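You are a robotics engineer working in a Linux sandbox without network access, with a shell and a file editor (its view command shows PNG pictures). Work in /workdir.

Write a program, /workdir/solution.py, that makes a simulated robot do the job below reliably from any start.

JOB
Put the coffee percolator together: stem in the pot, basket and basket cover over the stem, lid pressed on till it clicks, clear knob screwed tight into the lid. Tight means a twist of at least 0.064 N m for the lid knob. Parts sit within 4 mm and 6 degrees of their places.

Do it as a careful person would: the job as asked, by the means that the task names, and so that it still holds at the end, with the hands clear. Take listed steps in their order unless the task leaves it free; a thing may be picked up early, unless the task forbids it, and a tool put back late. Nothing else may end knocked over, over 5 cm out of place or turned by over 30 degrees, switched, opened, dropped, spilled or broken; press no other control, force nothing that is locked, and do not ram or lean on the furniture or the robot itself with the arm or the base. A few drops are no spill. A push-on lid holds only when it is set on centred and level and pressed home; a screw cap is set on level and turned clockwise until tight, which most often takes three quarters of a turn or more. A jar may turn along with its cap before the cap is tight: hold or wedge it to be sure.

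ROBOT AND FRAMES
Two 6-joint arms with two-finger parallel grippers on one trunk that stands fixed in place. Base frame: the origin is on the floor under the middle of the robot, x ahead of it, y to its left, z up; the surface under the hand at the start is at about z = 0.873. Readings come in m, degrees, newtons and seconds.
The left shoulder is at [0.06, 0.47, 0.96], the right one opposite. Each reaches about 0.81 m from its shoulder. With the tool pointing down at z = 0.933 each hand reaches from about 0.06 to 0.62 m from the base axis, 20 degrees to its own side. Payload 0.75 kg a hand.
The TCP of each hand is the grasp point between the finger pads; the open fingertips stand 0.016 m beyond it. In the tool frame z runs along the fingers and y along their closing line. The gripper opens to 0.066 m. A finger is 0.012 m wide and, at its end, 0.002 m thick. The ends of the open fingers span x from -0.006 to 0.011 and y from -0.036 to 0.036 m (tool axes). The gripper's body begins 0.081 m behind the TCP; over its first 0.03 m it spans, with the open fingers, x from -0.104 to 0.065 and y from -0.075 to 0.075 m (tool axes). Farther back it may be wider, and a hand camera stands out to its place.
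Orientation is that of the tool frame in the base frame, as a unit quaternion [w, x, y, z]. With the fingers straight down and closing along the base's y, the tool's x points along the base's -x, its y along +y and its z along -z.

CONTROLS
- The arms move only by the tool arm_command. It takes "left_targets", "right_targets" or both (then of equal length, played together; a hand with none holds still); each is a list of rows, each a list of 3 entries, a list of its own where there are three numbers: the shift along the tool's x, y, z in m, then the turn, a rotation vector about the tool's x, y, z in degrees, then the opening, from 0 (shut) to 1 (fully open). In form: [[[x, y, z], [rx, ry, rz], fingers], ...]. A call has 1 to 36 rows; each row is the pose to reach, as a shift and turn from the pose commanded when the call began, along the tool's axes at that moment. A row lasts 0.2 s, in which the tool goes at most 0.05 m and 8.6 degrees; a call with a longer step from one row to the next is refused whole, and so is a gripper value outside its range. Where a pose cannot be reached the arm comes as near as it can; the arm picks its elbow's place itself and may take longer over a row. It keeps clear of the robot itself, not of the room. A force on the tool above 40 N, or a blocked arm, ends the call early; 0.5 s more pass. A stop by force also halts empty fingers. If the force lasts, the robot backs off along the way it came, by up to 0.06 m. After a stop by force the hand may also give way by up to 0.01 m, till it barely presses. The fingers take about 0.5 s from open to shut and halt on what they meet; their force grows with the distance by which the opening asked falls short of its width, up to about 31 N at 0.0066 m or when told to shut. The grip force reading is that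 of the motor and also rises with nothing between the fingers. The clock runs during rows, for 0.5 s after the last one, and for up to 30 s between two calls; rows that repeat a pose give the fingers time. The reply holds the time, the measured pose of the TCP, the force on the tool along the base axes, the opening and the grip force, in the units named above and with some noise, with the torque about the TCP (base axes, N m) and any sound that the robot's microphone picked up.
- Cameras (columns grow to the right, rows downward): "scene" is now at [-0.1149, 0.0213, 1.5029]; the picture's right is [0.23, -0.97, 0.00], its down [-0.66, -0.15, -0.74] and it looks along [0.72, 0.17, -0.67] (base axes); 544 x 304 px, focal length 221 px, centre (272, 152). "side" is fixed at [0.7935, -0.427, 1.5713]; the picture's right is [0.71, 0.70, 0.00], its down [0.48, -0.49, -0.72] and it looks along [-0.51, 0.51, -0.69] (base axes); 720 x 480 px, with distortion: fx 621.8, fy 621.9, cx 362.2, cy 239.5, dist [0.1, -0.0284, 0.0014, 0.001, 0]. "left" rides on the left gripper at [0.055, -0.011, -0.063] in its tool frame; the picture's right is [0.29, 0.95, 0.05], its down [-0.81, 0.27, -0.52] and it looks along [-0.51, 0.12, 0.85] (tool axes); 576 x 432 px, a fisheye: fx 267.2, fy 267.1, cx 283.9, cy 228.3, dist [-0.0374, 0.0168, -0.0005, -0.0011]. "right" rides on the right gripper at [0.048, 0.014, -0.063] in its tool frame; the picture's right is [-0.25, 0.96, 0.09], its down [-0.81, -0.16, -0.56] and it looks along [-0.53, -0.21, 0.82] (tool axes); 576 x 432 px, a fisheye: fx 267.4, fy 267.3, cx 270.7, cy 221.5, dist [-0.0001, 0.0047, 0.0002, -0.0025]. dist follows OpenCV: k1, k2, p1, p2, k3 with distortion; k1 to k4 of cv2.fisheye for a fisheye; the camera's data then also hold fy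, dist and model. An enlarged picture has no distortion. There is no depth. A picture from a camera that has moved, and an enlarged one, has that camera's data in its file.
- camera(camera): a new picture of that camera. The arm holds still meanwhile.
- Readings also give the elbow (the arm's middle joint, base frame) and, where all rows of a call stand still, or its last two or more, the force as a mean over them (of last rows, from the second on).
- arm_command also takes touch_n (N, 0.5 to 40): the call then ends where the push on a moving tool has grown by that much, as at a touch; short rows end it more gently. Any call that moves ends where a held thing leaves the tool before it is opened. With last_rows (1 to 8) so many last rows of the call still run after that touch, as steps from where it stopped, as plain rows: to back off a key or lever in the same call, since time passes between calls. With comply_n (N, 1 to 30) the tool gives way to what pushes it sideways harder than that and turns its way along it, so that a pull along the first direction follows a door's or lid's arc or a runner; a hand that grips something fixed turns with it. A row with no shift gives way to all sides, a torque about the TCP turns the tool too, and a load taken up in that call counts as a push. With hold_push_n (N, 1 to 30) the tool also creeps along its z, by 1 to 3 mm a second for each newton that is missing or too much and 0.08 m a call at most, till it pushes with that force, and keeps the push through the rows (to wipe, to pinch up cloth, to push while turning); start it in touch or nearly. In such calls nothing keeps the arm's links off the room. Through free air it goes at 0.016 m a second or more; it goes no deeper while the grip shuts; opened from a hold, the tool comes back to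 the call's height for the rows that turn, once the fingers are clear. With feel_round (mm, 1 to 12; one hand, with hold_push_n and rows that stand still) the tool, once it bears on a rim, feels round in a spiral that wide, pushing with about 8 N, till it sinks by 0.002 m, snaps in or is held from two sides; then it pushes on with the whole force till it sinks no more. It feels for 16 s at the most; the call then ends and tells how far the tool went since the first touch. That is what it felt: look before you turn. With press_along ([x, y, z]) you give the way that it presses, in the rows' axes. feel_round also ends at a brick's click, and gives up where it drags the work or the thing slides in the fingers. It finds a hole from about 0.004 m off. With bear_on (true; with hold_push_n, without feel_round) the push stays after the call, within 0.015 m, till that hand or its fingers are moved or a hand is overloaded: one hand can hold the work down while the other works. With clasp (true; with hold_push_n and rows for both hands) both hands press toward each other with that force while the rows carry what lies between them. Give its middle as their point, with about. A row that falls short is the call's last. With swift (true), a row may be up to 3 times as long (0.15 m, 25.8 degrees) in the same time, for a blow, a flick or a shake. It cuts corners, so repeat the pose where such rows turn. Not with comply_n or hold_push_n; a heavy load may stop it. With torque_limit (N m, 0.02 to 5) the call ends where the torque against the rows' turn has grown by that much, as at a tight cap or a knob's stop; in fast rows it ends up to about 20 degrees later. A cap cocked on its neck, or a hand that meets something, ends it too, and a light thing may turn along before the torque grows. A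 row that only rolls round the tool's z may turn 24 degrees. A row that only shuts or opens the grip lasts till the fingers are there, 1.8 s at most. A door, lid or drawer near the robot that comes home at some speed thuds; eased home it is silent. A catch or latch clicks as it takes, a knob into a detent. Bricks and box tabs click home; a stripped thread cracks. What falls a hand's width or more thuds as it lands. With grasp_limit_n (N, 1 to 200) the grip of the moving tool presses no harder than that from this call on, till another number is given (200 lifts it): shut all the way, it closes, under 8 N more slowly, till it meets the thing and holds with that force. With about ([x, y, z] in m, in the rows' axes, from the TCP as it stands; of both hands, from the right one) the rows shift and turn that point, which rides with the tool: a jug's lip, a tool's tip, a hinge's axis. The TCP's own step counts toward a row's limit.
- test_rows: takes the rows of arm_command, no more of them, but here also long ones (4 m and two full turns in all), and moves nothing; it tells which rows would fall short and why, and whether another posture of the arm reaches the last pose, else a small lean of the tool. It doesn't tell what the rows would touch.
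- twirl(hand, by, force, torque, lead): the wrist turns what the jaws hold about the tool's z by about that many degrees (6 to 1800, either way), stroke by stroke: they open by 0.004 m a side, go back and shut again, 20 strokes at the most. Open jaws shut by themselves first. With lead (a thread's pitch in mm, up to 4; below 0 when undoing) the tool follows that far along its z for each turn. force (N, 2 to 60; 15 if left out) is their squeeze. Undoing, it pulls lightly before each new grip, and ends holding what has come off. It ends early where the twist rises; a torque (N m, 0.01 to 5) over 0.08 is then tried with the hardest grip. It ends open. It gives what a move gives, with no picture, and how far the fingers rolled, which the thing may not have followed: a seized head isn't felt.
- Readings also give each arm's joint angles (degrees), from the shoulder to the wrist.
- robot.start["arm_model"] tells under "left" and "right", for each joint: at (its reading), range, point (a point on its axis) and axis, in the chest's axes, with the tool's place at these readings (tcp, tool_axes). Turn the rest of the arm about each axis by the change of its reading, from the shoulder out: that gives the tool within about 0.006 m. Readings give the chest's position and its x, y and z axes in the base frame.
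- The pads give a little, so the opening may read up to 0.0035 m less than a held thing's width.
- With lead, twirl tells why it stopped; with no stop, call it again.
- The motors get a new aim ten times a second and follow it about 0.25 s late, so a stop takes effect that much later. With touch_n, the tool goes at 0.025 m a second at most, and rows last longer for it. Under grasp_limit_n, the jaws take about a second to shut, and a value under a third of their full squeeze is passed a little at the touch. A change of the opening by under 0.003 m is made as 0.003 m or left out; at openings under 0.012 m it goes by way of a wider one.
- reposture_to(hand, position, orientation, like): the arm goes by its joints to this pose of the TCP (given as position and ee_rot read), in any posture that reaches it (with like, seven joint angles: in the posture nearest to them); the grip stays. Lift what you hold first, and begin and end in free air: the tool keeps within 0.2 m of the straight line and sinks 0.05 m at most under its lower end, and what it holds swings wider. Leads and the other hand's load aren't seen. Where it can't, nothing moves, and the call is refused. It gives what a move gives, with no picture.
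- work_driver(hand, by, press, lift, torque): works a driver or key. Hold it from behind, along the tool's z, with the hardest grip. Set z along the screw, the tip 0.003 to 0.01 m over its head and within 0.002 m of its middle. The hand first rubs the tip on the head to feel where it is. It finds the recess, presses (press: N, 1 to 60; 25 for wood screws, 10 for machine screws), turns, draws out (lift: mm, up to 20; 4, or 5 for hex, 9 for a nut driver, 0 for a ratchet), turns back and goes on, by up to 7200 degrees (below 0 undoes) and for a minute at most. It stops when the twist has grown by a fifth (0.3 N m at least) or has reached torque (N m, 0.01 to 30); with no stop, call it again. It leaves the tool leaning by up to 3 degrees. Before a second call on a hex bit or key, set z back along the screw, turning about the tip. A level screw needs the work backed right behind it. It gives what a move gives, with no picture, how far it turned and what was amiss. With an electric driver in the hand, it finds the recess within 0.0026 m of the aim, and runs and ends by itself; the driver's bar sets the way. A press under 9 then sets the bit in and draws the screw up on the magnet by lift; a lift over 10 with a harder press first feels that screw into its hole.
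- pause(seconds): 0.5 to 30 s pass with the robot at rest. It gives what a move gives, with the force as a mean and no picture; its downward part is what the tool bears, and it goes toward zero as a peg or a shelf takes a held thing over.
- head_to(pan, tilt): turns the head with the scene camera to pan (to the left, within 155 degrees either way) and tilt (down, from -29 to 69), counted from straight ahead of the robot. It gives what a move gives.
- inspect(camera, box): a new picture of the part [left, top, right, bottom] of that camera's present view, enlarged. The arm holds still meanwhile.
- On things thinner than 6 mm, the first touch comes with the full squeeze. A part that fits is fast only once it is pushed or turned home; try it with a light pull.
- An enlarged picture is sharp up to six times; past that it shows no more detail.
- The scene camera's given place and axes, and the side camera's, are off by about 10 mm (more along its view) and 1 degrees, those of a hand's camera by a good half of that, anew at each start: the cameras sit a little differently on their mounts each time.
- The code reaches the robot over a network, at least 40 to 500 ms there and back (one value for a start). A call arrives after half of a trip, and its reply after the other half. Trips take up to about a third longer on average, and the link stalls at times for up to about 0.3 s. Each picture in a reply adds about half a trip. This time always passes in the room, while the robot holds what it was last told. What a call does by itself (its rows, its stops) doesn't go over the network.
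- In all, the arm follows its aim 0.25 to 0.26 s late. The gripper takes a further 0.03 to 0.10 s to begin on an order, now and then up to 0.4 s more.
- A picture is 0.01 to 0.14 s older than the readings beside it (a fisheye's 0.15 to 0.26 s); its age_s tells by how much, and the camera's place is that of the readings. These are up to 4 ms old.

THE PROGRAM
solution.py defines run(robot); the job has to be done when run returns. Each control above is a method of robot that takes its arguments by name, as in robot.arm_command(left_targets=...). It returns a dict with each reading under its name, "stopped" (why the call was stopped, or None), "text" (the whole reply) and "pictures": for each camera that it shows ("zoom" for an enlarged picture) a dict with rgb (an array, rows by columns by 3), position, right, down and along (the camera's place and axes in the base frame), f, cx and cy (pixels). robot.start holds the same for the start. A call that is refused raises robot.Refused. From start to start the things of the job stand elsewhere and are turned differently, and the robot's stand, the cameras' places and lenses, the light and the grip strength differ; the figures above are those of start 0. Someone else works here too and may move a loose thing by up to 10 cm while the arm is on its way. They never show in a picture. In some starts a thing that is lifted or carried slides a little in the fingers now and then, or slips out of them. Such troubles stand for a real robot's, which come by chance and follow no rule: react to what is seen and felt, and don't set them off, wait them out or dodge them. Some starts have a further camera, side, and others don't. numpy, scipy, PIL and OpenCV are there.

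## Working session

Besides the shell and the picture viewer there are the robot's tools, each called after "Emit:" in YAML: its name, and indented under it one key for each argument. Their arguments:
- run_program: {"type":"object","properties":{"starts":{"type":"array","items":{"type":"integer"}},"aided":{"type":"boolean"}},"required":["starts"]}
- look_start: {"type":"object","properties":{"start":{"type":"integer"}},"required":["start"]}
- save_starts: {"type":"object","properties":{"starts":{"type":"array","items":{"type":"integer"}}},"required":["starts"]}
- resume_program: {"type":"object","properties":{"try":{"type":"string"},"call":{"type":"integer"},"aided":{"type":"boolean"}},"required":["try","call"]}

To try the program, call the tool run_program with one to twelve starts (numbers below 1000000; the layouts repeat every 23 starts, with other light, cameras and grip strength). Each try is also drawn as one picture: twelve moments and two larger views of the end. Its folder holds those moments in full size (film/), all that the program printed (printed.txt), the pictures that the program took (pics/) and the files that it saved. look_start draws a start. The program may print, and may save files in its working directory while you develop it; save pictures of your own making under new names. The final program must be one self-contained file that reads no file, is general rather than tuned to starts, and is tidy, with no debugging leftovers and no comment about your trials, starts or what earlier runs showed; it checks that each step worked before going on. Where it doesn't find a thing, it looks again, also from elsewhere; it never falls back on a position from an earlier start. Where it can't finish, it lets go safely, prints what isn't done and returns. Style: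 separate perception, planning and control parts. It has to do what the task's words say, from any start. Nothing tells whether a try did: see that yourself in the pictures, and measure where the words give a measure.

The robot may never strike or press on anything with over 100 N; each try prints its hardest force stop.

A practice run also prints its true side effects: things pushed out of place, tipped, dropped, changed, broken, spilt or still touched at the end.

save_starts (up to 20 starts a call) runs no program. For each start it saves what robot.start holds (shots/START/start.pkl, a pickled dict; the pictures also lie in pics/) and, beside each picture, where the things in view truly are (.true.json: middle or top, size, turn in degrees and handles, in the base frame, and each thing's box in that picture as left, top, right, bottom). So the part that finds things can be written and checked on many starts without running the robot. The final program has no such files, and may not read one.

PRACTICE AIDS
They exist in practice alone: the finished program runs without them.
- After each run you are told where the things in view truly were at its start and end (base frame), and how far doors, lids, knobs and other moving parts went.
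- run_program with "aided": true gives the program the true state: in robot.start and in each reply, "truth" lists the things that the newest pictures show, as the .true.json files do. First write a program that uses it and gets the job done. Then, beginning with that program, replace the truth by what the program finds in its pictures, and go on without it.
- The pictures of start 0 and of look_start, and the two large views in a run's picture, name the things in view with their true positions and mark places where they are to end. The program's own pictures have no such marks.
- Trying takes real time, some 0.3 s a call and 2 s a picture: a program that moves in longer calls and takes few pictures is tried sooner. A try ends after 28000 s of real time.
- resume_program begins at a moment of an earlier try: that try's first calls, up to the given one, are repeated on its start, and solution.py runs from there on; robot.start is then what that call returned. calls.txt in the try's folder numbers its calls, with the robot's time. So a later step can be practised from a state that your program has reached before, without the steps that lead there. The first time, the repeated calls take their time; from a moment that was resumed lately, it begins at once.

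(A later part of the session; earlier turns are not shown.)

```bash
cd /workdir; mkdir -p dev; cat > dev/common.py <<'E'
import pickle, json, glob, os, numpy as np, cv2
NAMES={'percolator pot':'pot','percolator stem':'stem','percolator basket':'basket','basket cover':'cover','percolator lid':'lid','lid knob':'knob'}
def load(s):
    d=pickle.load(open(f'/workdir/shots/{s}/start.pkl','rb'))
    T={};O=[]
    for f in glob.glob(f'/workdir/shots/{s}/pics/*.true.json'):
        for t in json.load(open(f))['things']:
            if t['name'] in NAMES: T[NAMES[t['name']]]=t
            elif not any(o['name']==t['name'] and o['centre']==t['centre'] for o in O): O.append(t)
    return d,T,O
def starts(): return sorted(int(x) for x in os.listdir('/workdir/shots'))
E
python3 - <<E
import sys; sys.path.insert(0,'dev')
from common import *
for s in starts():
    d,T,O=load(s)
    print(s,list(d['pictures']),d['left_position'],d['right_position'],d['head pan, tilt'],d['chest position'])
    for k,t in sorted(T.items()): print('   ',k,t.get('centre'),t.get('size'),t.get('yaw'),t.get('tilt'),t.get('foot_top_z'),t.get('handles',''))
    print('    other',[(o['name'],o['centre'][:2]) for o in O if o['centre'][2]>0.85])
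E
```

```text
0 ['scene', 'right', 'left', 'side'] [0.2982, 0.1919, 1.1329] [0.2753, -0.0872, 1.1321] [13.0, 42.3] [0.0, -0.0, 0.96]
    basket [0.449, -0.141, 0.896] [0.077, 0.077, 0.044] 26.0 0 [0.873, 0.918] 
    cover [0.395, 0.148, 0.883] [0.084, 0.084, 0.019] -98.0 0 [0.873, 0.893] 
    knob [0.339, 0.007, 0.888] [0.031, 0.031, 0.029] 55.0 0 [0.873, 0.902] 
    lid [0.489, 0.288, 0.89] [0.1, 0.1, 0.033] -48.0 0 [0.873, 0.906] 
    pot [0.541, 0.065, 0.941] [0.165, 0.104, 0.135] -45.0 0 [0.873, 1.009] [[0.594, 0.013, 0.955]]
    stem [0.358, 0.275, 0.945] [0.079, 0.079, 0.143] -163.0 0 [0.873, 1.016] 
    other [('tea bag', [0.582, -0.167]), ('tea bag', [0.572, -0.231]), ('dial', [0.667, 0.213]), ('kitchen timer', [0.667, 0.213])]
1 ['scene', 'right', 'left', 'side'] [0.3091, 0.1744, 1.1291] [0.2649, -0.1156, 1.1287] [16.9, 37.3] [-0.0002, -0.0, 0.9601]
    basket [0.499, 0.213, 0.892] [0.08, 0.08, 0.046] -107.0 0 [0.869, 0.915] 
    cover [0.381, 0.106, 0.879] [0.087, 0.087, 0.02] -98.0 0 [0.869, 0.889] 
    knob [0.341, -0.021, 0.884] [0.032, 0.032, 0.029] 35.0 0 [0.869, 0.898] 
    lid [0.474, -0.181, 0.886] [0.104, 0.104, 0.034] 72.0 0 [0.869, 0.903] 
    pot [0.497, 0.04, 0.939] [0.17, 0.108, 0.14] -78.0 0 [0.869, 1.008] [[0.512, -0.035, 0.953]]
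    stem [0.366, 0.245, 0.943] [0.082, 0.082, 0.148] 49.0 0 [0.869, 1.016] 
    other [('dial', [0.644, 0.181]), ('kitchen timer', [0.644, 0.181]), ('tea bag', [0.596, -0.203]), ('tea bag', [0.587, -0.267])]
2 ['scene', 'right', 'left', 'side'] [0.2642, 0.1197, 1.1217] [0.2634, -0.1205, 1.1461] [13.3, 46.0] [0.0001, -0.0, 0.96]
    basket [0.446, -0.172, 0.885] [0.08, 0.08, 0.046] -169.0 0 [0.862, 0.908] 
    cover [0.54, 0.166, 0.872] [0.087, 0.087, 0.02] 134.0 0 [0.862, 0.882] 
    knob [0.435, 0.05, 0.876] [0.032, 0.032, 0.029] 48.0 0 [0.862, 0.891] 
    lid [0.389, 0.167, 0.879] [0.104, 0.104, 0.034] -94.0 0 [0.862, 0.896] 
    pot [0.553, 0.04, 0.932] [0.17, 0.108, 0.14] -3.0 0 [0.862, 1.002] [[0.63, 0.036, 0.946]]
    stem [0.405, -0.035, 0.936] [0.082, 0.082, 0.148] 153.0 0 [0.862, 1.009] 
    other [('tea bag', [0.579, -0.207]), ('tea bag', [0.567, -0.271])]
3 ['scene', 'right', 'left', 'side'] [0.2683, 0.1095, 1.1228] [0.3077, -0.1761, 1.1238] [-11.3, 45.2] [-0.0, 0.0002, 0.96]
    basket [0.434, -0.217, 0.886] [0.079, 0.079, 0.045] 180.0 0 [0.863, 0.909] 
    cover [0.416, 0.07, 0.873] [0.086, 0.086, 0.02] 126.0 0 [0.863, 0.883] 
    knob [0.408, -0.025, 0.878] [0.032, 0.032, 0.029] 103.0 0 [0.863, 0.892] 
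    lid [0.52, 0.132, 0.88] [0.102, 0.102, 0.034] -54.0 0 [0.863, 0.897] 
    pot [0.577, -0.025, 0.932] [0.168, 0.106, 0.138] -55.0 0 [0.863, 1.001] [[0.62, -0.087, 0.946]]
    stem [0.398, 0.201, 0.936] [0.081, 0.081, 0.146] -91.0 0 [0.863, 1.009] 
    other [('tea bag', [0.602, -0.261]), ('tea bag', [0.593, -0.325]), ('enamel mug', [0.576, -0.415])]
4 ['scene', 'right', 'left', 'side'] [0.2938, 0.1995, 1.1333] [0.2823, -0.0622, 1.1319] [25.6, 43.1] [0.0001, 0.0, 0.9601]
    basket [0.456, 0.29, 0.896] [0.077, 0.077, 0.044] -93.0 0 [0.874, 0.918] 
    cover [0.37, 0.173, 0.884] [0.084, 0.084, 0.019] -68.0 0 [0.874, 0.893] 
    knob [0.307, 0.115, 0.888] [0.031, 0.031, 0.028] -174.0 0 [0.874, 0.902] 
    lid [0.382, -0.037, 0.89] [0.1, 0.1, 0.033] 97.0 0 [0.874, 0.907] 
    pot [0.513, 0.063, 0.941] [0.164, 0.104, 0.135] -94.0 0 [0.874, 1.008] [[0.507, -0.01, 0.955]]
    stem [0.324, 0.269, 0.945] [0.079, 0.079, 0.142] 164.0 0 [0.874, 1.016] 
    other [('dial', [0.609, 0.268]), ('tea bag', [0.582, -0.113]), ('kitchen timer', [0.609, 0.268]), ('tea bag', [0.582, -0.178]), ('enamel mug', [0.571, -0.268])]
5 ['scene', 'right', 'left', 'side'] [0.3022, 0.1854, 1.125] [0.271, -0.0997, 1.1244] [6.7, 50.3] [0.0, 0.0001, 0.9601]
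    basket [0.52, 0.209, 0.889] [0.075, 0.075, 0.043] -7.0 0 [0.867, 0.911] 
    cover [0.413, 0.187, 0.877] [0.081, 0.081, 0.019] -100.0 0 [0.867, 0.886] 
    knob [0.69, 0.124, 0.881] [0.03, 0.03, 0.028] 13.0 0 [0.867, 0.895] 
    lid [0.46, -0.127, 0.883] [0.097, 0.097, 0.032] -49.0 0 [0.867, 0.899] 
    pot [0.528, 0.037, 0.933] [0.159, 0.101, 0.131] -106.0 0 [0.867, 0.998] [[0.509, -0.033, 0.946]]
    stem [0.436, 0.288, 0.937] [0.077, 0.077, 0.138] -75.0 0 [0.867, 1.006] 
    other [('tea bag', [0.616, -0.164]), ('tea bag', [0.606, -0.228]), ('dial', [0.692, 0.234])]
6 ['scene', 'right', 'left', 'side'] [0.2906, 0.2031, 1.1332] [0.283, -0.0574, 1.1317] [4.4, 53.3] [0.0002, -0.0002, 0.96]
    basket [0.38, -0.108, 0.895] [0.078, 0.078, 0.045] -155.0 0 [0.873, 0.918] 
    cover [0.343, 0.113, 0.882] [0.085, 0.085, 0.02] -111.0 0 [0.873, 0.892] 
    knob [0.416, 0.018, 0.887] [0.031, 0.031, 0.029] 58.0 0 [0.873, 0.902] 
    lid [0.454, 0.288, 0.889] [0.102, 0.102, 0.033] 155.0 0 [0.873, 0.906] 
    pot [0.498, 0.128, 0.941] [0.167, 0.105, 0.137] -147.0 0 [0.873, 1.01] [[0.434, 0.087, 0.955]]
    stem [0.336, 0.286, 0.945] [0.08, 0.08, 0.145] 45.0 0 [0.873, 1.017] 
    other [('dial', [0.562, 0.286]), ('kitchen timer', [0.562, 0.286]), ('tea bag', [0.58, -0.092]), ('tea bag', [0.583, -0.157]), ('enamel mug', [0.605, -0.253])]
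7 ['scene', 'right', 'left', 'side'] [0.2641, 0.1204, 1.1274] [0.2762, -0.0835, 1.1259] [17.8, 36.8] [0.0002, -0.0002, 0.9601]
    basket [0.515, 0.287, 0.89] [0.079, 0.079, 0.045] 92.0 0 [0.867, 0.912] 
    cover [0.412, 0.024, 0.877] [0.086, 0.086, 0.02] -62.0 0 [0.867, 0.887] 
    knob [0.464, 0.205, 0.881] [0.032, 0.032, 0.029] 10.0 0 [0.867, 0.896] 
    lid [0.433, -0.188, 0.884] [0.103, 0.103, 0.034] -14.0 0 [0.867, 0.9] 
    pot [0.594, 0.05, 0.936] [0.168, 0.106, 0.138] 95.0 0 [0.867, 1.005] [[0.587, 0.125, 0.95]]
    stem [0.38, 0.285, 0.94] [0.081, 0.081, 0.146] 175.0 0 [0.867, 1.013] 
    other [('tea bag', [0.594, -0.16]), ('tea bag', [0.586, -0.225])]
8 ['scene', 'right', 'left', 'side'] [0.3022, 0.185, 1.1236] [0.2714, -0.0995, 1.1224] [15.1, 50.9] [-0.0, 0.0, 0.9599]
    basket [0.351, -0.061, 0.888] [0.074, 0.074, 0.043] -163.0 0 [0.866, 0.909] 
    cover [0.358, 0.095, 0.876] [0.081, 0.081, 0.019] -69.0 0 [0.866, 0.885] 
    knob [0.38, -0.173, 0.88] [0.03, 0.03, 0.027] -49.0 0 [0.866, 0.894] 
    lid [0.449, 0.192, 0.882] [0.096, 0.096, 0.032] 175.0 0 [0.866, 0.898] 
    pot [0.508, 0.014, 0.931] [0.158, 0.1, 0.13] -56.0 0 [0.866, 0.996] [[0.548, -0.045, 0.944]]
    stem [0.353, 0.227, 0.935] [0.076, 0.076, 0.137] 62.0 0 [0.866, 1.004] 
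    other [('dial', [0.604, 0.182]), ('kitchen timer', [0.604, 0.182]), ('tea bag', [0.613, -0.214])]
9 ['scene', 'right', 'left', 'side'] [0.2707, 0.1028, 1.1196] [0.2784, -0.0762, 1.12] [16.8, 49.2] [0.0002, -0.0, 0.96]
    basket [0.371, -0.096, 0.885] [0.074, 0.074, 0.042] -57.0 0 [0.864, 0.906] 
    cover [0.346, 0.086, 0.873] [0.08, 0.08, 0.018] -112.0 0 [0.864, 0.882] 
    knob [0.369, -0.006, 0.878] [0.03, 0.03, 0.027] -88.0 0 [0.864, 0.891] 
    lid [0.479, 0.167, 0.88] [0.096, 0.096, 0.031] 75.0 0 [0.864, 0.895] 
    pot [0.517, 0.013, 0.929] [0.157, 0.1, 0.129] 13.0 0 [0.864, 0.993] [[0.586, 0.029, 0.942]]
    stem [0.408, 0.26, 0.932] [0.076, 0.076, 0.137] -48.0 0 [0.864, 1.001] 
    other [('dial', [0.61, 0.226]), ('tea bag', [0.607, -0.127]), ('kitchen timer', [0.61, 0.226]), ('tea bag', [0.61, -0.192])]
10 ['scene', 'right', 'left', 'side'] [0.3076, 0.1763, 1.155] [0.2695, -0.1048, 1.1216] [13.0, 41.4] [-0.0001, 0.0, 0.9599]
    basket [0.44, 0.271, 0.884] [0.08, 0.08, 0.046] -62.0 0 [0.861, 0.907] 
    cover [0.374, 0.006, 0.871] [0.087, 0.087, 0.02] -66.0 0 [0.861, 0.881] 
    knob [0.403, 0.348, 0.876] [0.032, 0.032, 0.029] 129.0 0 [0.861, 0.891] 
    lid [0.474, -0.185, 0.878] [0.104, 0.104, 0.034] 52.0 0 [0.861, 0.895] 
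    pot [0.52, 0.052, 0.931] [0.17, 0.108, 0.14] -31.0 0 [0.861, 1.001] [[0.585, 0.013, 0.945]]
    stem [0.325, 0.275, 0.935] [0.082, 0.082, 0.148] 2.0 0 [0.861, 1.009] 
    other [('dial', [0.585, 0.278]), ('kitchen timer', [0.585, 0.278]), ('tea bag', [0.606, -0.093]), ('tea bag', [0.613, -0.158])]
11 ['scene', 'right', 'left', 'side'] [0.3023, 0.1854, 1.1212] [0.2832, -0.0559, 1.1195] [-3.8, 41.9] [-0.0, -0.0002, 0.96]
    basket [0.46, 0.27, 0.885] [0.074, 0.074, 0.043] 105.0 0 [0.864, 0.906] 
    cover [0.319, 0.072, 0.873] [0.081, 0.081, 0.019] -177.0 0 [0.864, 0.882] 
    knob [0.401, 0.204, 0.877] [0.03, 0.03, 0.027] -81.0 0 [0.864, 0.891] 
    lid [0.409, -0.07, 0.879] [0.096, 0.096, 0.032] -120.0 0 [0.864, 0.895] 
    pot [0.487, 0.106, 0.929] [0.158, 0.1, 0.13] 25.0 0 [0.864, 0.994] [[0.552, 0.136, 0.942]]
    stem [0.344, 0.253, 0.932] [0.076, 0.076, 0.137] 73.0 0 [0.864, 1.001] 
    other [('dial', [0.571, 0.314]), ('kitchen timer', [0.571, 0.314]), ('tea bag', [0.6, -0.079]), ('tea bag', [0.605, -0.144]), ('pepper shaker', [0.647, 0.334]), ('salt shaker', [0.67, 0.269])]
12 ['scene', 'right', 'left', 'side'] [0.306, 0.179, 1.1245] [0.2761, -0.0834, 1.1237] [0.6, 47.0] [0.0001, 0.0001, 0.9601]
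    basket [0.375, -0.201, 0.887] [0.078, 0.078, 0.045] 11.0 0 [0.865, 0.91] 
    cover [0.326, 0.03, 0.875] [0.085, 0.085, 0.02] 18.0 0 [0.865, 0.884] 
    knob [0.519, -0.09, 0.879] [0.031, 0.031, 0.029] 26.0 0 [0.865, 0.894] 
    lid [0.429, 0.235, 0.881] [0.102, 0.102, 0.033] -11.0 0 [0.865, 0.898] 
    pot [0.507, 0.025, 0.933] [0.166, 0.105, 0.137] 138.0 0 [0.865, 1.002] [[0.451, 0.076, 0.947]]
    stem [0.313, 0.249, 0.937] [0.08, 0.08, 0.145] -12.0 0 [0.865, 1.009] 
    other [('dial', [0.553, 0.215]), ('kitchen timer', [0.553, 0.215]), ('tea bag', [0.581, -0.182]), ('tea bag', [0.581, -0.247])]
13 ['scene', 'right', 'left', 'side'] [0.2687, 0.1095, 1.1303] [0.2602, -0.1273, 1.1303] [16.8, 42.0] [0.0001, -0.0002, 0.96]
    basket [0.33, -0.113, 0.893] [0.079, 0.079, 0.046] 173.0 0 [0.87, 0.916] 
    cover [0.36, 0.081, 0.88] [0.086, 0.086, 0.02] -65.0 0 [0.87, 0.89] 
    knob [0.447, 0.177, 0.885] [0.032, 0.032, 0.029] -39.0 0 [0.87, 0.899] 
    lid [0.474, 0.282, 0.887] [0.103, 0.103, 0.034] 101.0 0 [0.87, 0.904] 
    pot [0.496, -0.05, 0.939] [0.169, 0.107, 0.139] -75.0 0 [0.87, 1.009] [[0.516, -0.124, 0.953]]
    stem [0.363, 0.243, 0.943] [0.081, 0.081, 0.147] 66.0 0 [0.87, 1.017] 
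    other [('tea bag', [0.575, -0.168]), ('tea bag', [0.568, -0.232]), ('dial', [0.65, 0.197])]
14 ['scene', 'right', 'left', 'side'] [0.2777, 0.2209, 1.1353] [0.3001, -0.4703, 1.1557] [14.5, 49.5] [0.0, 0.0, 0.96]
    basket [0.409, 0.313, 0.897] [0.078, 0.078, 0.045] -50.0 0 [0.875, 0.919] 
    cover [0.312, 0.177, 0.884] [0.085, 0.085, 0.019] -46.0 0 [0.875, 0.894] 
    knob [0.401, 0.227, 0.889] [0.031, 0.031, 0.029] -34.0 0 [0.875, 0.903] 
    lid [0.398, -0.025, 0.891] [0.101, 0.101, 0.033] -136.0 0 [0.875, 0.908] 
    pot [0.539, 0.056, 0.943] [0.166, 0.105, 0.136] -81.0 0 [0.875, 1.011] [[0.551, -0.018, 0.956]]
    stem [0.288, 0.31, 0.947] [0.08, 0.08, 0.144] -164.0 0 [0.875, 1.019] 
    other [('dial', [0.551, 0.299]), ('kitchen timer', [0.551, 0.299]), ('pepper shaker', [0.621, 0.343])]
15 ['scene', 'right', 'left', 'side'] [0.2574, 0.1333, 1.1348] [0.2602, -0.1264, 1.1351] [9.8, 41.1] [0.0001, -0.0001, 0.96]
    basket [0.483, 0.264, 0.898] [0.077, 0.077, 0.044] -80.0 0 [0.876, 0.921] 
    cover [0.396, 0.061, 0.886] [0.084, 0.084, 0.019] 73.0 0 [0.876, 0.895] 
    knob [0.384, -0.036, 0.89] [0.031, 0.031, 0.028] -172.0 0 [0.876, 0.905] 
    lid [0.45, -0.244, 0.893] [0.1, 0.1, 0.033] 68.0 0 [0.876, 0.909] 
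    pot [0.59, 0.018, 0.944] [0.164, 0.104, 0.135] -24.0 0 [0.876, 1.011] [[0.657, -0.012, 0.957]]
    stem [0.379, 0.159, 0.948] [0.079, 0.079, 0.143] -89.0 0 [0.876, 1.019] 
    other []
16 ['scene', 'right', 'left', 'side'] [0.2908, 0.3013, 1.1879] [0.2997, -0.4696, 1.1552] [27.4, 40.1] [-0.0, -0.0001, 0.9599]
    basket [0.457, 0.056, 0.884] [0.076, 0.076, 0.044] -43.0 0 [0.862, 0.905] 
    cover [0.363, 0.191, 0.871] [0.083, 0.083, 0.019] 138.0 0 [0.862, 0.881] 
    knob [0.585, 0.029, 0.876] [0.031, 0.031, 0.028] -131.0 0 [0.862, 0.89] 
    lid [0.492, 0.316, 0.878] [0.099, 0.099, 0.032] 109.0 0 [0.862, 0.894] 
    pot [0.54, 0.197, 0.928] [0.162, 0.103, 0.134] -9.0 0 [0.862, 0.995] [[0.612, 0.185, 0.942]]
    stem [0.361, 0.329, 0.932] [0.078, 0.078, 0.141] -126.0 0 [0.862, 1.003] 
    other [('dial', [0.618, 0.382])]
17 ['scene', 'right', 'left', 'side'] [0.2903, 0.203, 1.1315] [0.3, -0.4702, 1.1558] [12.7, 39.9] [0.0001, 0.0001, 0.9599]
    basket [0.465, 0.377, 0.893] [0.08, 0.08, 0.046] 106.0 0 [0.87, 0.916] 
    cover [0.334, 0.138, 0.88] [0.087, 0.087, 0.02] -85.0 0 [0.87, 0.89] 
    knob [0.364, 0.033, 0.885] [0.032, 0.032, 0.029] -130.0 0 [0.87, 0.899] 
    lid [0.453, -0.095, 0.887] [0.104, 0.104, 0.034] -117.0 0 [0.87, 0.904] 
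    pot [0.465, 0.137, 0.94] [0.17, 0.107, 0.14] -56.0 0 [0.87, 1.01] [[0.508, 0.073, 0.954]]
    stem [0.273, 0.356, 0.944] [0.082, 0.082, 0.147] 99.0 0 [0.87, 1.017] 
    other [('dial', [0.591, 0.406]), ('kitchen timer', [0.591, 0.406])]
18 ['scene', 'right', 'left', 'side'] [0.2988, 0.1912, 1.1171] [0.2766, -0.0824, 1.1157] [18.1, 55.1] [-0.0001, 0.0001, 0.96]
    basket [0.441, 0.278, 0.882] [0.075, 0.075, 0.043] -16.0 0 [0.86, 0.903] 
    cover [0.373, 0.153, 0.869] [0.082, 0.082, 0.019] -92.0 0 [0.86, 0.879] 
    knob [0.341, 0.037, 0.874] [0.03, 0.03, 0.028] 86.0 0 [0.86, 0.888] 
    lid [0.461, -0.08, 0.876] [0.098, 0.098, 0.032] -111.0 0 [0.86, 0.892] 
    pot [0.497, 0.078, 0.926] [0.16, 0.101, 0.132] -74.0 0 [0.86, 0.992] [[0.516, 0.008, 0.939]]
    stem [0.342, 0.259, 0.93] [0.077, 0.077, 0.139] 69.0 0 [0.86, 0.999] 
    other [('dial', [0.626, 0.249]), ('kitchen timer', [0.626, 0.249]), ('tea bag', [0.592, -0.162]), ('tea bag', [0.589, -0.227])]
19 ['scene', 'right', 'left', 'side'] [0.2594, 0.1312, 1.1371] [0.2803, -0.0701, 1.1356] [-3.0, 45.0] [0.0, 0.0002, 0.96]
    basket [0.532, 0.215, 0.899] [0.078, 0.078, 0.045] 80.0 0 [0.877, 0.922] 
    cover [0.392, 0.117, 0.887] [0.084, 0.084, 0.019] 70.0 0 [0.877, 0.896] 
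    knob [0.399, 0.016, 0.891] [0.031, 0.031, 0.029] -4.0 0 [0.877, 0.906] 
    lid [0.505, -0.178, 0.893] [0.101, 0.101, 0.033] -126.0 0 [0.877, 0.91] 
    pot [0.575, 0.067, 0.945] [0.165, 0.105, 0.136] -166.0 0 [0.877, 1.013] [[0.503, 0.049, 0.958]]
    stem [0.403, 0.251, 0.949] [0.08, 0.08, 0.144] -94.0 0 [0.877, 1.021] 
    other []
20 ['scene', 'right', 'left', 'side'] [0.2713, 0.102, 1.1271] [0.2676, -0.1091, 1.1274] [-14.9, 39.6] [-0.0001, 0.0001, 0.96]
    basket [0.543, 0.203, 0.892] [0.075, 0.075, 0.043] -17.0 0 [0.871, 0.914] 
    cover [0.41, 0.027, 0.88] [0.081, 0.081, 0.019] -5.0 0 [0.871, 0.889] 
    knob [0.466, -0.134, 0.884] [0.03, 0.03, 0.028] 41.0 0 [0.871, 0.898] 
    lid [0.44, -0.221, 0.886] [0.097, 0.097, 0.032] 36.0 0 [0.871, 0.902] 
    pot [0.556, -0.002, 0.936] [0.159, 0.101, 0.131] -83.0 0 [0.871, 1.001] [[0.565, -0.073, 0.949]]
    stem [0.441, 0.132, 0.94] [0.076, 0.076, 0.138] -109.0 0 [0.871, 1.009] 
    other []
21 ['scene', 'right', 'left', 'side'] [0.268, 0.1115, 1.1384] [0.2698, -0.1029, 1.1378] [2.4, 47.0] [0.0002, 0.0001, 0.96]
    basket [0.361, -0.139, 0.901] [0.078, 0.078, 0.045] 179.0 0 [0.879, 0.923] 
    cover [0.328, 0.188, 0.888] [0.085, 0.085, 0.019] -93.0 0 [0.879, 0.898] 
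    knob [0.539, -0.015, 0.893] [0.031, 0.031, 0.029] 86.0 0 [0.879, 0.907] 
    lid [0.457, 0.198, 0.895] [0.101, 0.101, 0.033] 35.0 0 [0.879, 0.912] 
    pot [0.421, 0.043, 0.947] [0.166, 0.105, 0.136] 99.0 0 [0.879, 1.015] [[0.409, 0.116, 0.96]]
    stem [0.312, 0.018, 0.951] [0.08, 0.08, 0.144] -31.0 0 [0.879, 1.022] 
    other [('tea bag', [0.547, -0.199]), ('tea bag', [0.54, -0.264]), ('dial', [0.621, 0.183]), ('kitchen timer', [0.621, 0.183])]
22 ['scene', 'right', 'left', 'side'] [0.2758, 0.0916, 1.1293] [0.2767, -0.0832, 1.129] [22.2, 56.1] [-0.0001, 0.0001, 0.9599]
    basket [0.561, 0.216, 0.893] [0.077, 0.077, 0.044] 69.0 0 [0.871, 0.915] 
    cover [0.407, 0.113, 0.881] [0.084, 0.084, 0.019] -17.0 0 [0.871, 0.89] 
    knob [0.338, -0.1, 0.885] [0.031, 0.031, 0.028] -43.0 0 [0.871, 0.9] 
    lid [0.439, -0.178, 0.887] [0.1, 0.1, 0.033] -24.0 0 [0.871, 0.904] 
    pot [0.532, -0.007, 0.939] [0.164, 0.104, 0.135] 30.0 0 [0.871, 1.006] [[0.596, 0.03, 0.952]]
    stem [0.428, 0.218, 0.942] [0.079, 0.079, 0.143] -114.0 0 [0.871, 1.014] 
    other [('tea bag', [0.599, -0.231]), ('tea bag', [0.584, -0.294])]
23 ['scene', 'right', 'left', 'side'] [0.2925, 0.202, 1.1327] [0.2802, -0.0709, 1.1317] [21.5, 49.2] [0.0, 0.0, 0.96]
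    basket [0.449, -0.141, 0.896] [0.077, 0.077, 0.044] 26.0 0 [0.873, 0.918] 
    cover [0.395, 0.148, 0.883] [0.084, 0.084, 0.019] -98.0 0 [0.873, 0.893] 
    knob [0.339, 0.007, 0.888] [0.031, 0.031, 0.029] 55.0 0 [0.873, 0.902] 
    lid [0.489, 0.288, 0.89] [0.1, 0.1, 0.033] -48.0 0 [0.873, 0.906] 
    pot [0.541, 0.065, 0.941] [0.165, 0.104, 0.135] -45.0 0 [0.873, 1.009] [[0.594, 0.013, 0.955]]
    stem [0.358, 0.275, 0.945] [0.079, 0.079, 0.143] -163.0 0 [0.873, 1.016] 
    other [('tea bag', [0.582, -0.167]), ('tea bag', [0.572, -0.231]), ('dial', [0.667, 0.213]), ('kitchen timer', [0.667, 0.213])]
24 ['scene', 'right', 'left', 'side'] [0.2576, 0.1344, 1.1289] [0.2678, -0.1083, 1.1284] [3.9, 40.9] [0.0001, -0.0, 0.9599]
    basket [0.499, 0.213, 0.892] [0.08, 0.08, 0.046] -107.0 0 [0.869, 0.915] 
    cover [0.381, 0.106, 0.879] [0.087, 0.087, 0.02] -98.0 0 [0.869, 0.889] 
    knob [0.341, -0.021, 0.884] [0.032, 0.032, 0.029] 35.0 0 [0.869, 0.898] 
    lid [0.474, -0.181, 0.886] [0.104, 0.104, 0.034] 72.0 0 [0.869, 0.903] 
    pot [0.497, 0.04, 0.939] [0.17, 0.108, 0.14] -78.0 0 [0.869, 1.008] [[0.512, -0.035, 0.953]]
    stem [0.367, 0.245, 0.943] [0.082, 0.082, 0.148] 49.0 0 [0.869, 1.016] 
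    other [('tea bag', [0.596, -0.203]), ('tea bag', [0.587, -0.268]), ('dial', [0.644, 0.18])]
25 ['scene', 'right', 'left', 'side'] [0.3044, 0.1821, 1.1226] [0.267, -0.1108, 1.1218] [11.7, 44.4] [0.0, -0.0, 0.9601]
    basket [0.446, -0.172, 0.885] [0.08, 0.08, 0.046] -169.0 0 [0.862, 0.908] 
    cover [0.54, 0.166, 0.872] [0.087, 0.087, 0.02] 134.0 0 [0.862, 0.882] 
    knob [0.435, 0.05, 0.876] [0.032, 0.032, 0.029] 48.0 0 [0.862, 0.891] 
    lid [0.389, 0.167, 0.879] [0.104, 0.104, 0.034] -94.0 0 [0.862, 0.896] 
    pot [0.553, 0.04, 0.932] [0.17, 0.108, 0.14] -3.0 0 [0.862, 1.002] [[0.63, 0.036, 0.946]]
    stem [0.405, -0.035, 0.936] [0.082, 0.082, 0.148] 153.0 0 [0.862, 1.009] 
    other [('tea bag', [0.579, -0.207]), ('dial', [0.667, 0.175]), ('tea bag', [0.567, -0.271]), ('kitchen timer', [0.667, 0.175])]
46 ['scene', 'right', 'left', 'side'] [0.2844, 0.213, 1.1332] [0.2731, -0.0949, 1.1323] [19.0, 36.0] [0.0001, -0.0, 0.96]
    basket [0.449, -0.141, 0.896] [0.077, 0.077, 0.044] 26.0 0 [0.873, 0.918] 
    cover [0.395, 0.147, 0.883] [0.084, 0.084, 0.019] -98.0 0 [0.873, 0.893] 
    knob [0.339, 0.007, 0.888] [0.031, 0.031, 0.029] 55.0 0 [0.873, 0.902] 
    lid [0.489, 0.288, 0.89] [0.1, 0.1, 0.033] -48.0 0 [0.873, 0.906] 
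    pot [0.541, 0.065, 0.941] [0.165, 0.104, 0.135] -45.0 0 [0.873, 1.009] [[0.594, 0.013, 0.955]]
    stem [0.358, 0.275, 0.945] [0.079, 0.079, 0.143] -163.0 0 [0.873, 1.016] 
    other [('tea bag', [0.582, -0.167]), ('tea bag', [0.572, -0.231]), ('dial', [0.667, 0.213])]
47 ['scene', 'right', 'left', 'side'] [0.3093, 0.1742, 1.129] [0.2644, -0.1165, 1.1286] [19.6, 52.8] [-0.0001, 0.0001, 0.9601]
    basket [0.499, 0.213, 0.892] [0.08, 0.08, 0.046] -107.0 0 [0.869, 0.915] 
    cover [0.381, 0.106, 0.879] [0.087, 0.087, 0.02] -98.0 0 [0.869, 0.889] 
    knob [0.341, -0.021, 0.884] [0.032, 0.032, 0.029] 35.0 0 [0.869, 0.898] 
    lid [0.474, -0.181, 0.886] [0.104, 0.104, 0.034] 72.0 0 [0.869, 0.903] 
    pot [0.497, 0.04, 0.939] [0.17, 0.108, 0.14] -78.0 0 [0.869, 1.008] [[0.512, -0.035, 0.953]]
    stem [0.367, 0.245, 0.943] [0.082, 0.082, 0.148] 49.0 0 [0.869, 1.016] 
    other [('dial', [0.644, 0.18]), ('kitchen timer', [0.644, 0.18]), ('tea bag', [0.596, -0.203]), ('tea bag', [0.587, -0.268])]
```

```bash
cd /workdir; mkdir -p view; python3 - <<E
import sys; sys.path.insert(0,'dev')
from common import *
ims=[cv2.resize(load(s)[0]['pictures']['side']['rgb'],(540,360),interpolation=cv2.INTER_AREA) for s in range(24)]
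for k in range(2):
    g=np.vstack([np.hstack(ims[k*12+r*3:k*12+r*3+3]) for r in range(4)])
    cv2.imwrite(f'view/side{k}.png',g[...,::-1])
E
```

```text
(no output)
```

View /workdir/view/side0.png

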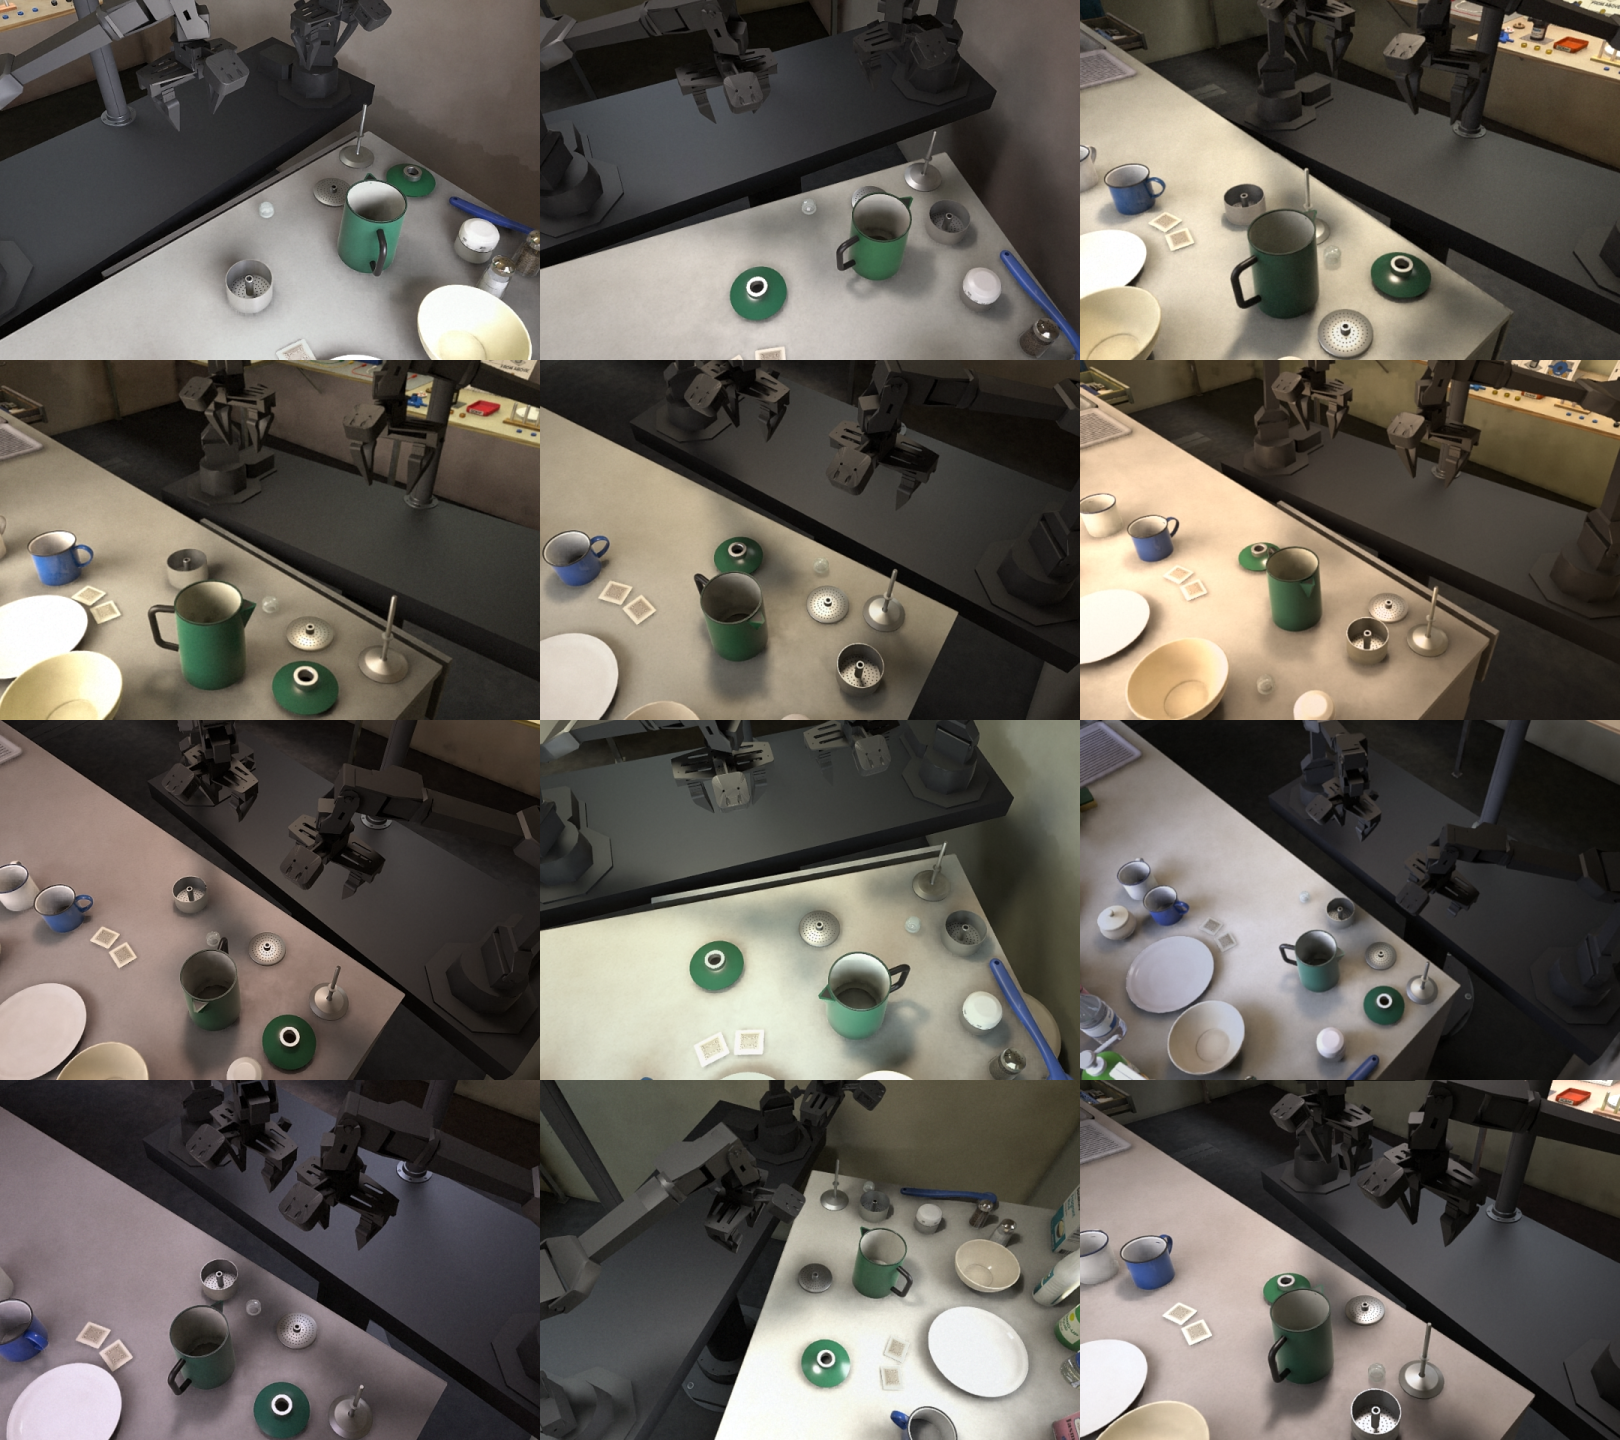

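View /workdir/view/side1.png

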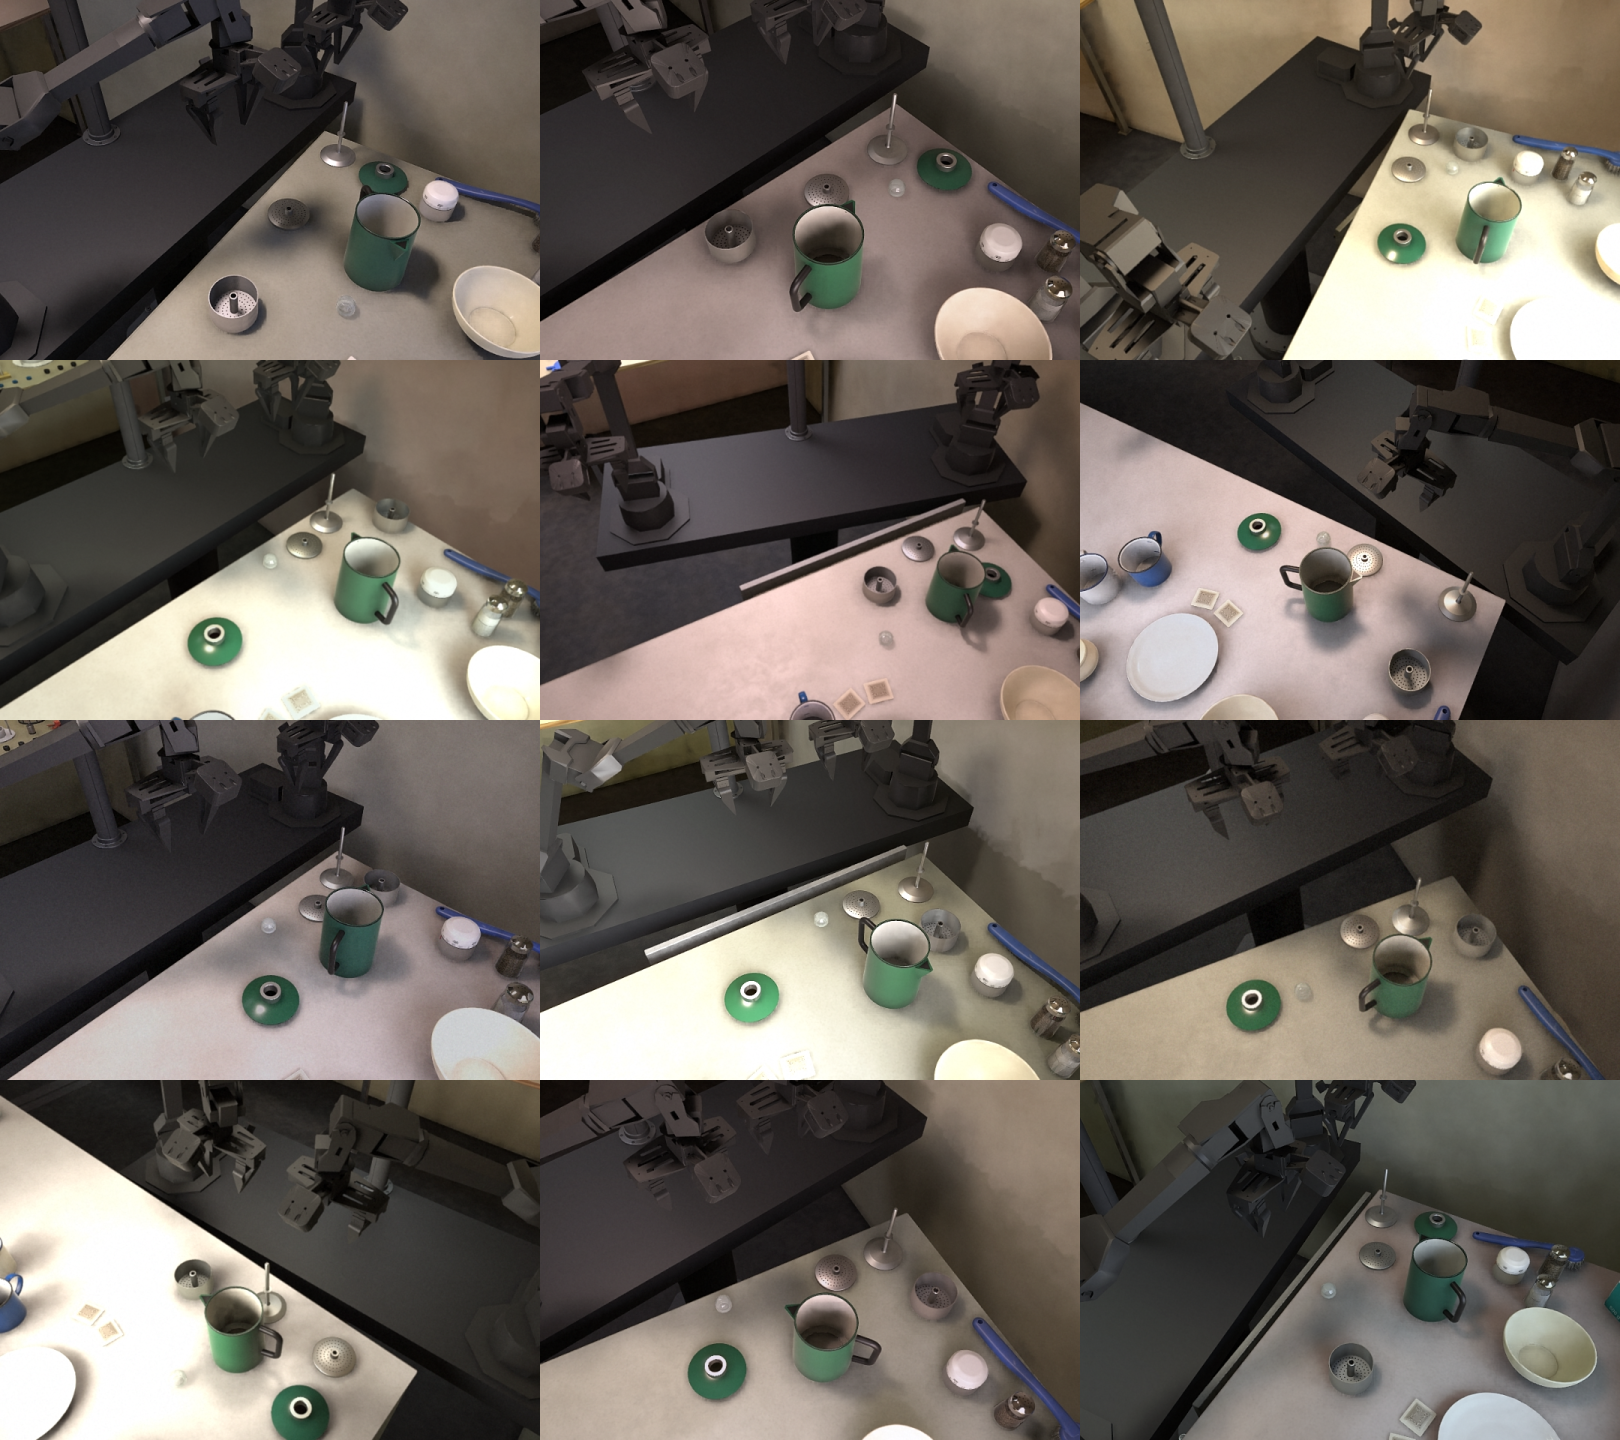

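```bash
cd /workdir; python3 - <<E
import sys; sys.path.insert(0,'dev')
from common import *
S=[0,2,7,8,14,20,21,19]
for k in range(2):
    rows=[]
    for s in S[k*4:k*4+4]:
        P=load(s)[0]['pictures']
        sc=np.zeros((432,544,3),np.uint8); im=P['scene']['rgb']; sc[:im.shape[0],:im.shape[1]]=im
        rows.append(np.hstack([P['left']['rgb'],P['right']['rgb'],sc]))
    cv2.imwrite(f'view/h{k}.png',np.vstack(rows)[...,::-1])
from scipy.spatial.transform import Rotation as R
for s in starts():
    d=load(s)[0]
    out=[]
    for h in ['left','right']:
        p=d['pictures'][h]; q=d[h+'_ee_rot']; M=R.from_quat(q[1:]+q[:1]).as_matrix()
        out+= [np.round(M.T@(p['position']-d[h+'_position']),3),np.round(M.T@p['along'],2),np.round(M.T@p['right'],2),p['f']]
    p=d['pictures']['scene']
    print(s,*out,p['position'],p['f'],p['rgb'].shape)
E
```

```text
0 [ 0.055 -0.011 -0.063] [-0.51  0.12  0.85] [0.3  0.95 0.05] 267.2 [ 0.048  0.014 -0.062] [-0.53 -0.21  0.82] [-0.25  0.96  0.09] 267.4 [-0.1149  0.0213  1.5029] 220.6 (304, 544, 3)
1 [ 0.052 -0.015 -0.062] [-0.64  0.17  0.75] [0.31 0.95 0.04] 298.9 [ 0.053  0.01  -0.066] [-0.6  -0.2   0.77] [-0.26  0.97  0.05] 264.7 [-0.1125  0.0288  1.5111] 214.4 (304, 544, 3)
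2 [ 0.052 -0.017 -0.061] [-0.56  0.14  0.82] [0.25 0.97 0.  ] 263.4 [ 0.049  0.009 -0.062] [-0.53 -0.11  0.84] [-0.27  0.96 -0.04] 282.1 [-0.1185  0.0209  1.4967] 195.4 (304, 544, 3)
3 [ 0.052 -0.009 -0.062] [-0.56  0.14  0.81] [ 0.24  0.97 -0.01] 280.3 [ 0.048  0.018 -0.065] [-0.6  -0.15  0.79] [-0.25  0.97 -0.01] 283.2 [-0.117  -0.018   1.4981] 237.7 (304, 544, 3)
4 [ 0.046 -0.009 -0.064] [-0.61  0.2   0.77] [ 0.2   0.98 -0.09] 284.8 [ 0.053  0.016 -0.063] [-0.54 -0.18  0.82] [-0.35  0.94 -0.03] 265.7 [-0.1225  0.0406  1.5015] 248.6 (304, 544, 3)
5 [ 0.049 -0.014 -0.065] [-0.54  0.09  0.84] [0.22 0.98 0.03] 282.3 [ 0.056  0.008 -0.067] [-0.54 -0.14  0.83] [-0.19  0.98  0.04] 280.3 [-0.1213  0.0102  1.4901] 228.4 (304, 544, 3)
6 [ 0.055 -0.014 -0.067] [-0.56  0.16  0.81] [0.3  0.95 0.02] 253.0 [ 0.049  0.012 -0.062] [-0.61 -0.11  0.79] [-0.27  0.96 -0.08] 292.2 [-0.1244  0.0063  1.4856] 187.3 (304, 544, 3)
7 [ 0.045 -0.015 -0.062] [-0.63  0.1   0.77] [0.19 0.98 0.03] 289.1 [ 0.053  0.02  -0.066] [-0.61 -0.2   0.77] [-0.31  0.95  0.  ] 267.6 [-0.1126  0.0303  1.512 ] 182.0 (304, 544, 3)
8 [ 0.048 -0.012 -0.062] [-0.65  0.11  0.75] [0.21 0.98 0.03] 294.5 [ 0.051  0.015 -0.065] [-0.55 -0.15  0.82] [-0.21  0.98  0.04] 291.5 [-0.1242  0.0223  1.4889] 234.6 (304, 544, 3)
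9 [ 0.046 -0.007 -0.062] [-0.52  0.15  0.84] [ 0.2   0.98 -0.05] 268.5 [ 0.052  0.012 -0.061] [-0.62 -0.13  0.77] [-0.22  0.97 -0.01] 260.9 [-0.1232  0.0254  1.4917] 248.5 (304, 544, 3)
10 [ 0.047 -0.017 -0.065] [-0.59  0.21  0.78] [ 0.3   0.95 -0.03] 295.7 [ 0.051  0.015 -0.066] [-0.55 -0.08  0.83] [-0.27  0.96 -0.09] 281.9 [-0.1141  0.0213  1.5042] 197.4 (304, 544, 3)
11 [ 0.048 -0.01  -0.064] [-0.62  0.19  0.76] [ 0.2   0.98 -0.09] 269.6 [ 0.049  0.02  -0.064] [-0.62 -0.21  0.75] [-0.33  0.94 -0.01] 273.9 [-0.1123 -0.0062  1.5034] 210.9 (304, 544, 3)
12 [ 0.053 -0.018 -0.067] [-0.56  0.14  0.82] [0.27 0.96 0.02] 288.3 [ 0.051  0.016 -0.063] [-0.56 -0.22  0.8 ] [-0.34  0.94  0.02] 279.7 [-1.1700e-01  9.0000e-04  1.4952e+00] 245.3 (304, 544, 3)
13 [ 0.055 -0.009 -0.064] [-0.54  0.16  0.83] [0.3  0.95 0.01] 298.5 [ 0.048  0.01  -0.062] [-0.55 -0.18  0.81] [-0.27  0.96  0.04] 298.1 [-0.1163  0.0273  1.5032] 251.4 (304, 544, 3)
14 [ 0.05  -0.013 -0.062] [-0.54  0.07  0.84] [0.27 0.96 0.09] 295.1 [ 0.057  0.015 -0.065] [-0.51 -0.17  0.85] [-0.19  0.98  0.08] 280.4 [-0.1225  0.0219  1.4913] 217.4 (304, 544, 3)
15 [ 0.05  -0.012 -0.061] [-0.62  0.23  0.75] [ 0.26  0.96 -0.08] 289.5 [ 0.05   0.016 -0.065] [-0.54 -0.18  0.82] [-0.25  0.97  0.05] 289.3 [-0.1128  0.0164  1.5048] 237.5 (304, 544, 3)
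16 [ 0.054 -0.019 -0.064] [-0.6   0.1   0.79] [0.18 0.98 0.  ] 264.7 [ 0.051  0.016 -0.065] [-0.56 -0.21  0.8 ] [-0.29  0.96  0.05] 284.4 [-0.1213  0.0444  1.5064] 227.8 (304, 544, 3)
17 [ 0.054 -0.012 -0.066] [-0.54  0.21  0.81] [ 0.34  0.94 -0.02] 298.9 [ 0.052  0.011 -0.062] [-0.56 -0.21  0.8 ] [-0.22  0.97  0.1 ] 264.9 [-0.1127  0.0213  1.5068] 245.4 (304, 544, 3)
18 [ 0.051 -0.015 -0.067] [-0.52  0.13  0.85] [0.27 0.96 0.02] 289.6 [ 0.056  0.01  -0.063] [-0.55 -0.14  0.83] [-0.18  0.98  0.05] 280.7 [-0.1304  0.025   1.4831] 219.8 (304, 544, 3)
19 [ 0.047 -0.018 -0.067] [-0.55  0.14  0.82] [ 0.17  0.98 -0.05] 297.3 [ 0.055  0.01  -0.066] [-0.59 -0.1   0.8 ] [-0.17  0.98 -0.01] 302.0 [-0.1152 -0.0048  1.4984] 227.7 (304, 544, 3)
20 [ 0.049 -0.008 -0.063] [-0.59  0.2   0.79] [0.34 0.94 0.01] 274.3 [ 0.047  0.016 -0.061] [-0.62 -0.22  0.75] [-0.33  0.94 -0.  ] 297.0 [-0.1133 -0.0249  1.5073] 228.0 (304, 544, 3)
21 [ 0.053 -0.009 -0.063] [-0.54  0.09  0.84] [0.31 0.95 0.09] 282.8 [ 0.043  0.019 -0.063] [-0.63 -0.11  0.76] [-0.27  0.96 -0.09] 279.7 [-0.1171  0.0037  1.4953] 214.0 (304, 544, 3)
22 [ 0.045 -0.015 -0.063] [-0.59  0.21  0.78] [0.34 0.94 0.  ] 262.1 [ 0.047  0.018 -0.066] [-0.61 -0.15  0.78] [-0.21  0.98  0.03] 268.9 [-0.1335  0.03    1.4817] 182.6 (304, 544, 3)
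23 [ 0.044 -0.007 -0.057] [-0.56  0.16  0.81] [ 0.21  0.98 -0.04] 273.6 [ 0.052  0.011 -0.065] [-0.54 -0.12  0.83] [-0.23  0.97 -0.02] 280.6 [-0.1255  0.0321  1.4917] 218.1 (304, 544, 3)
24 [ 0.05  -0.014 -0.062] [-0.5   0.18  0.85] [ 0.21  0.97 -0.08] 293.1 [ 0.047  0.016 -0.063] [-0.6  -0.22  0.77] [-0.22  0.97  0.11] 287.2 [-0.1113  0.0065  1.5051] 205.2 (304, 544, 3)
25 [ 0.054 -0.009 -0.063] [-0.53  0.15  0.83] [0.28 0.96 0.  ] 279.1 [ 0.051  0.014 -0.061] [-0.54 -0.09  0.84] [-0.21  0.98 -0.03] 282.7 [-0.1163  0.0187  1.4994] 229.1 (304, 544, 3)
46 [ 0.055 -0.016 -0.067] [-0.55  0.2   0.81] [ 0.31  0.95 -0.03] 276.9 [ 0.046  0.018 -0.065] [-0.57 -0.18  0.8 ] [-0.21  0.97  0.07] 280.8 [-0.1127  0.0325  1.5135] 196.8 (304, 544, 3)
47 [ 0.049 -0.017 -0.062] [-0.58  0.08  0.81] [0.23 0.97 0.07] 268.5 [ 0.045  0.019 -0.065] [-0.54 -0.16  0.83] [-0.24  0.97  0.03] 267.0 [-0.1284  0.0281  1.4864] 216.6 (304, 544, 3)
```

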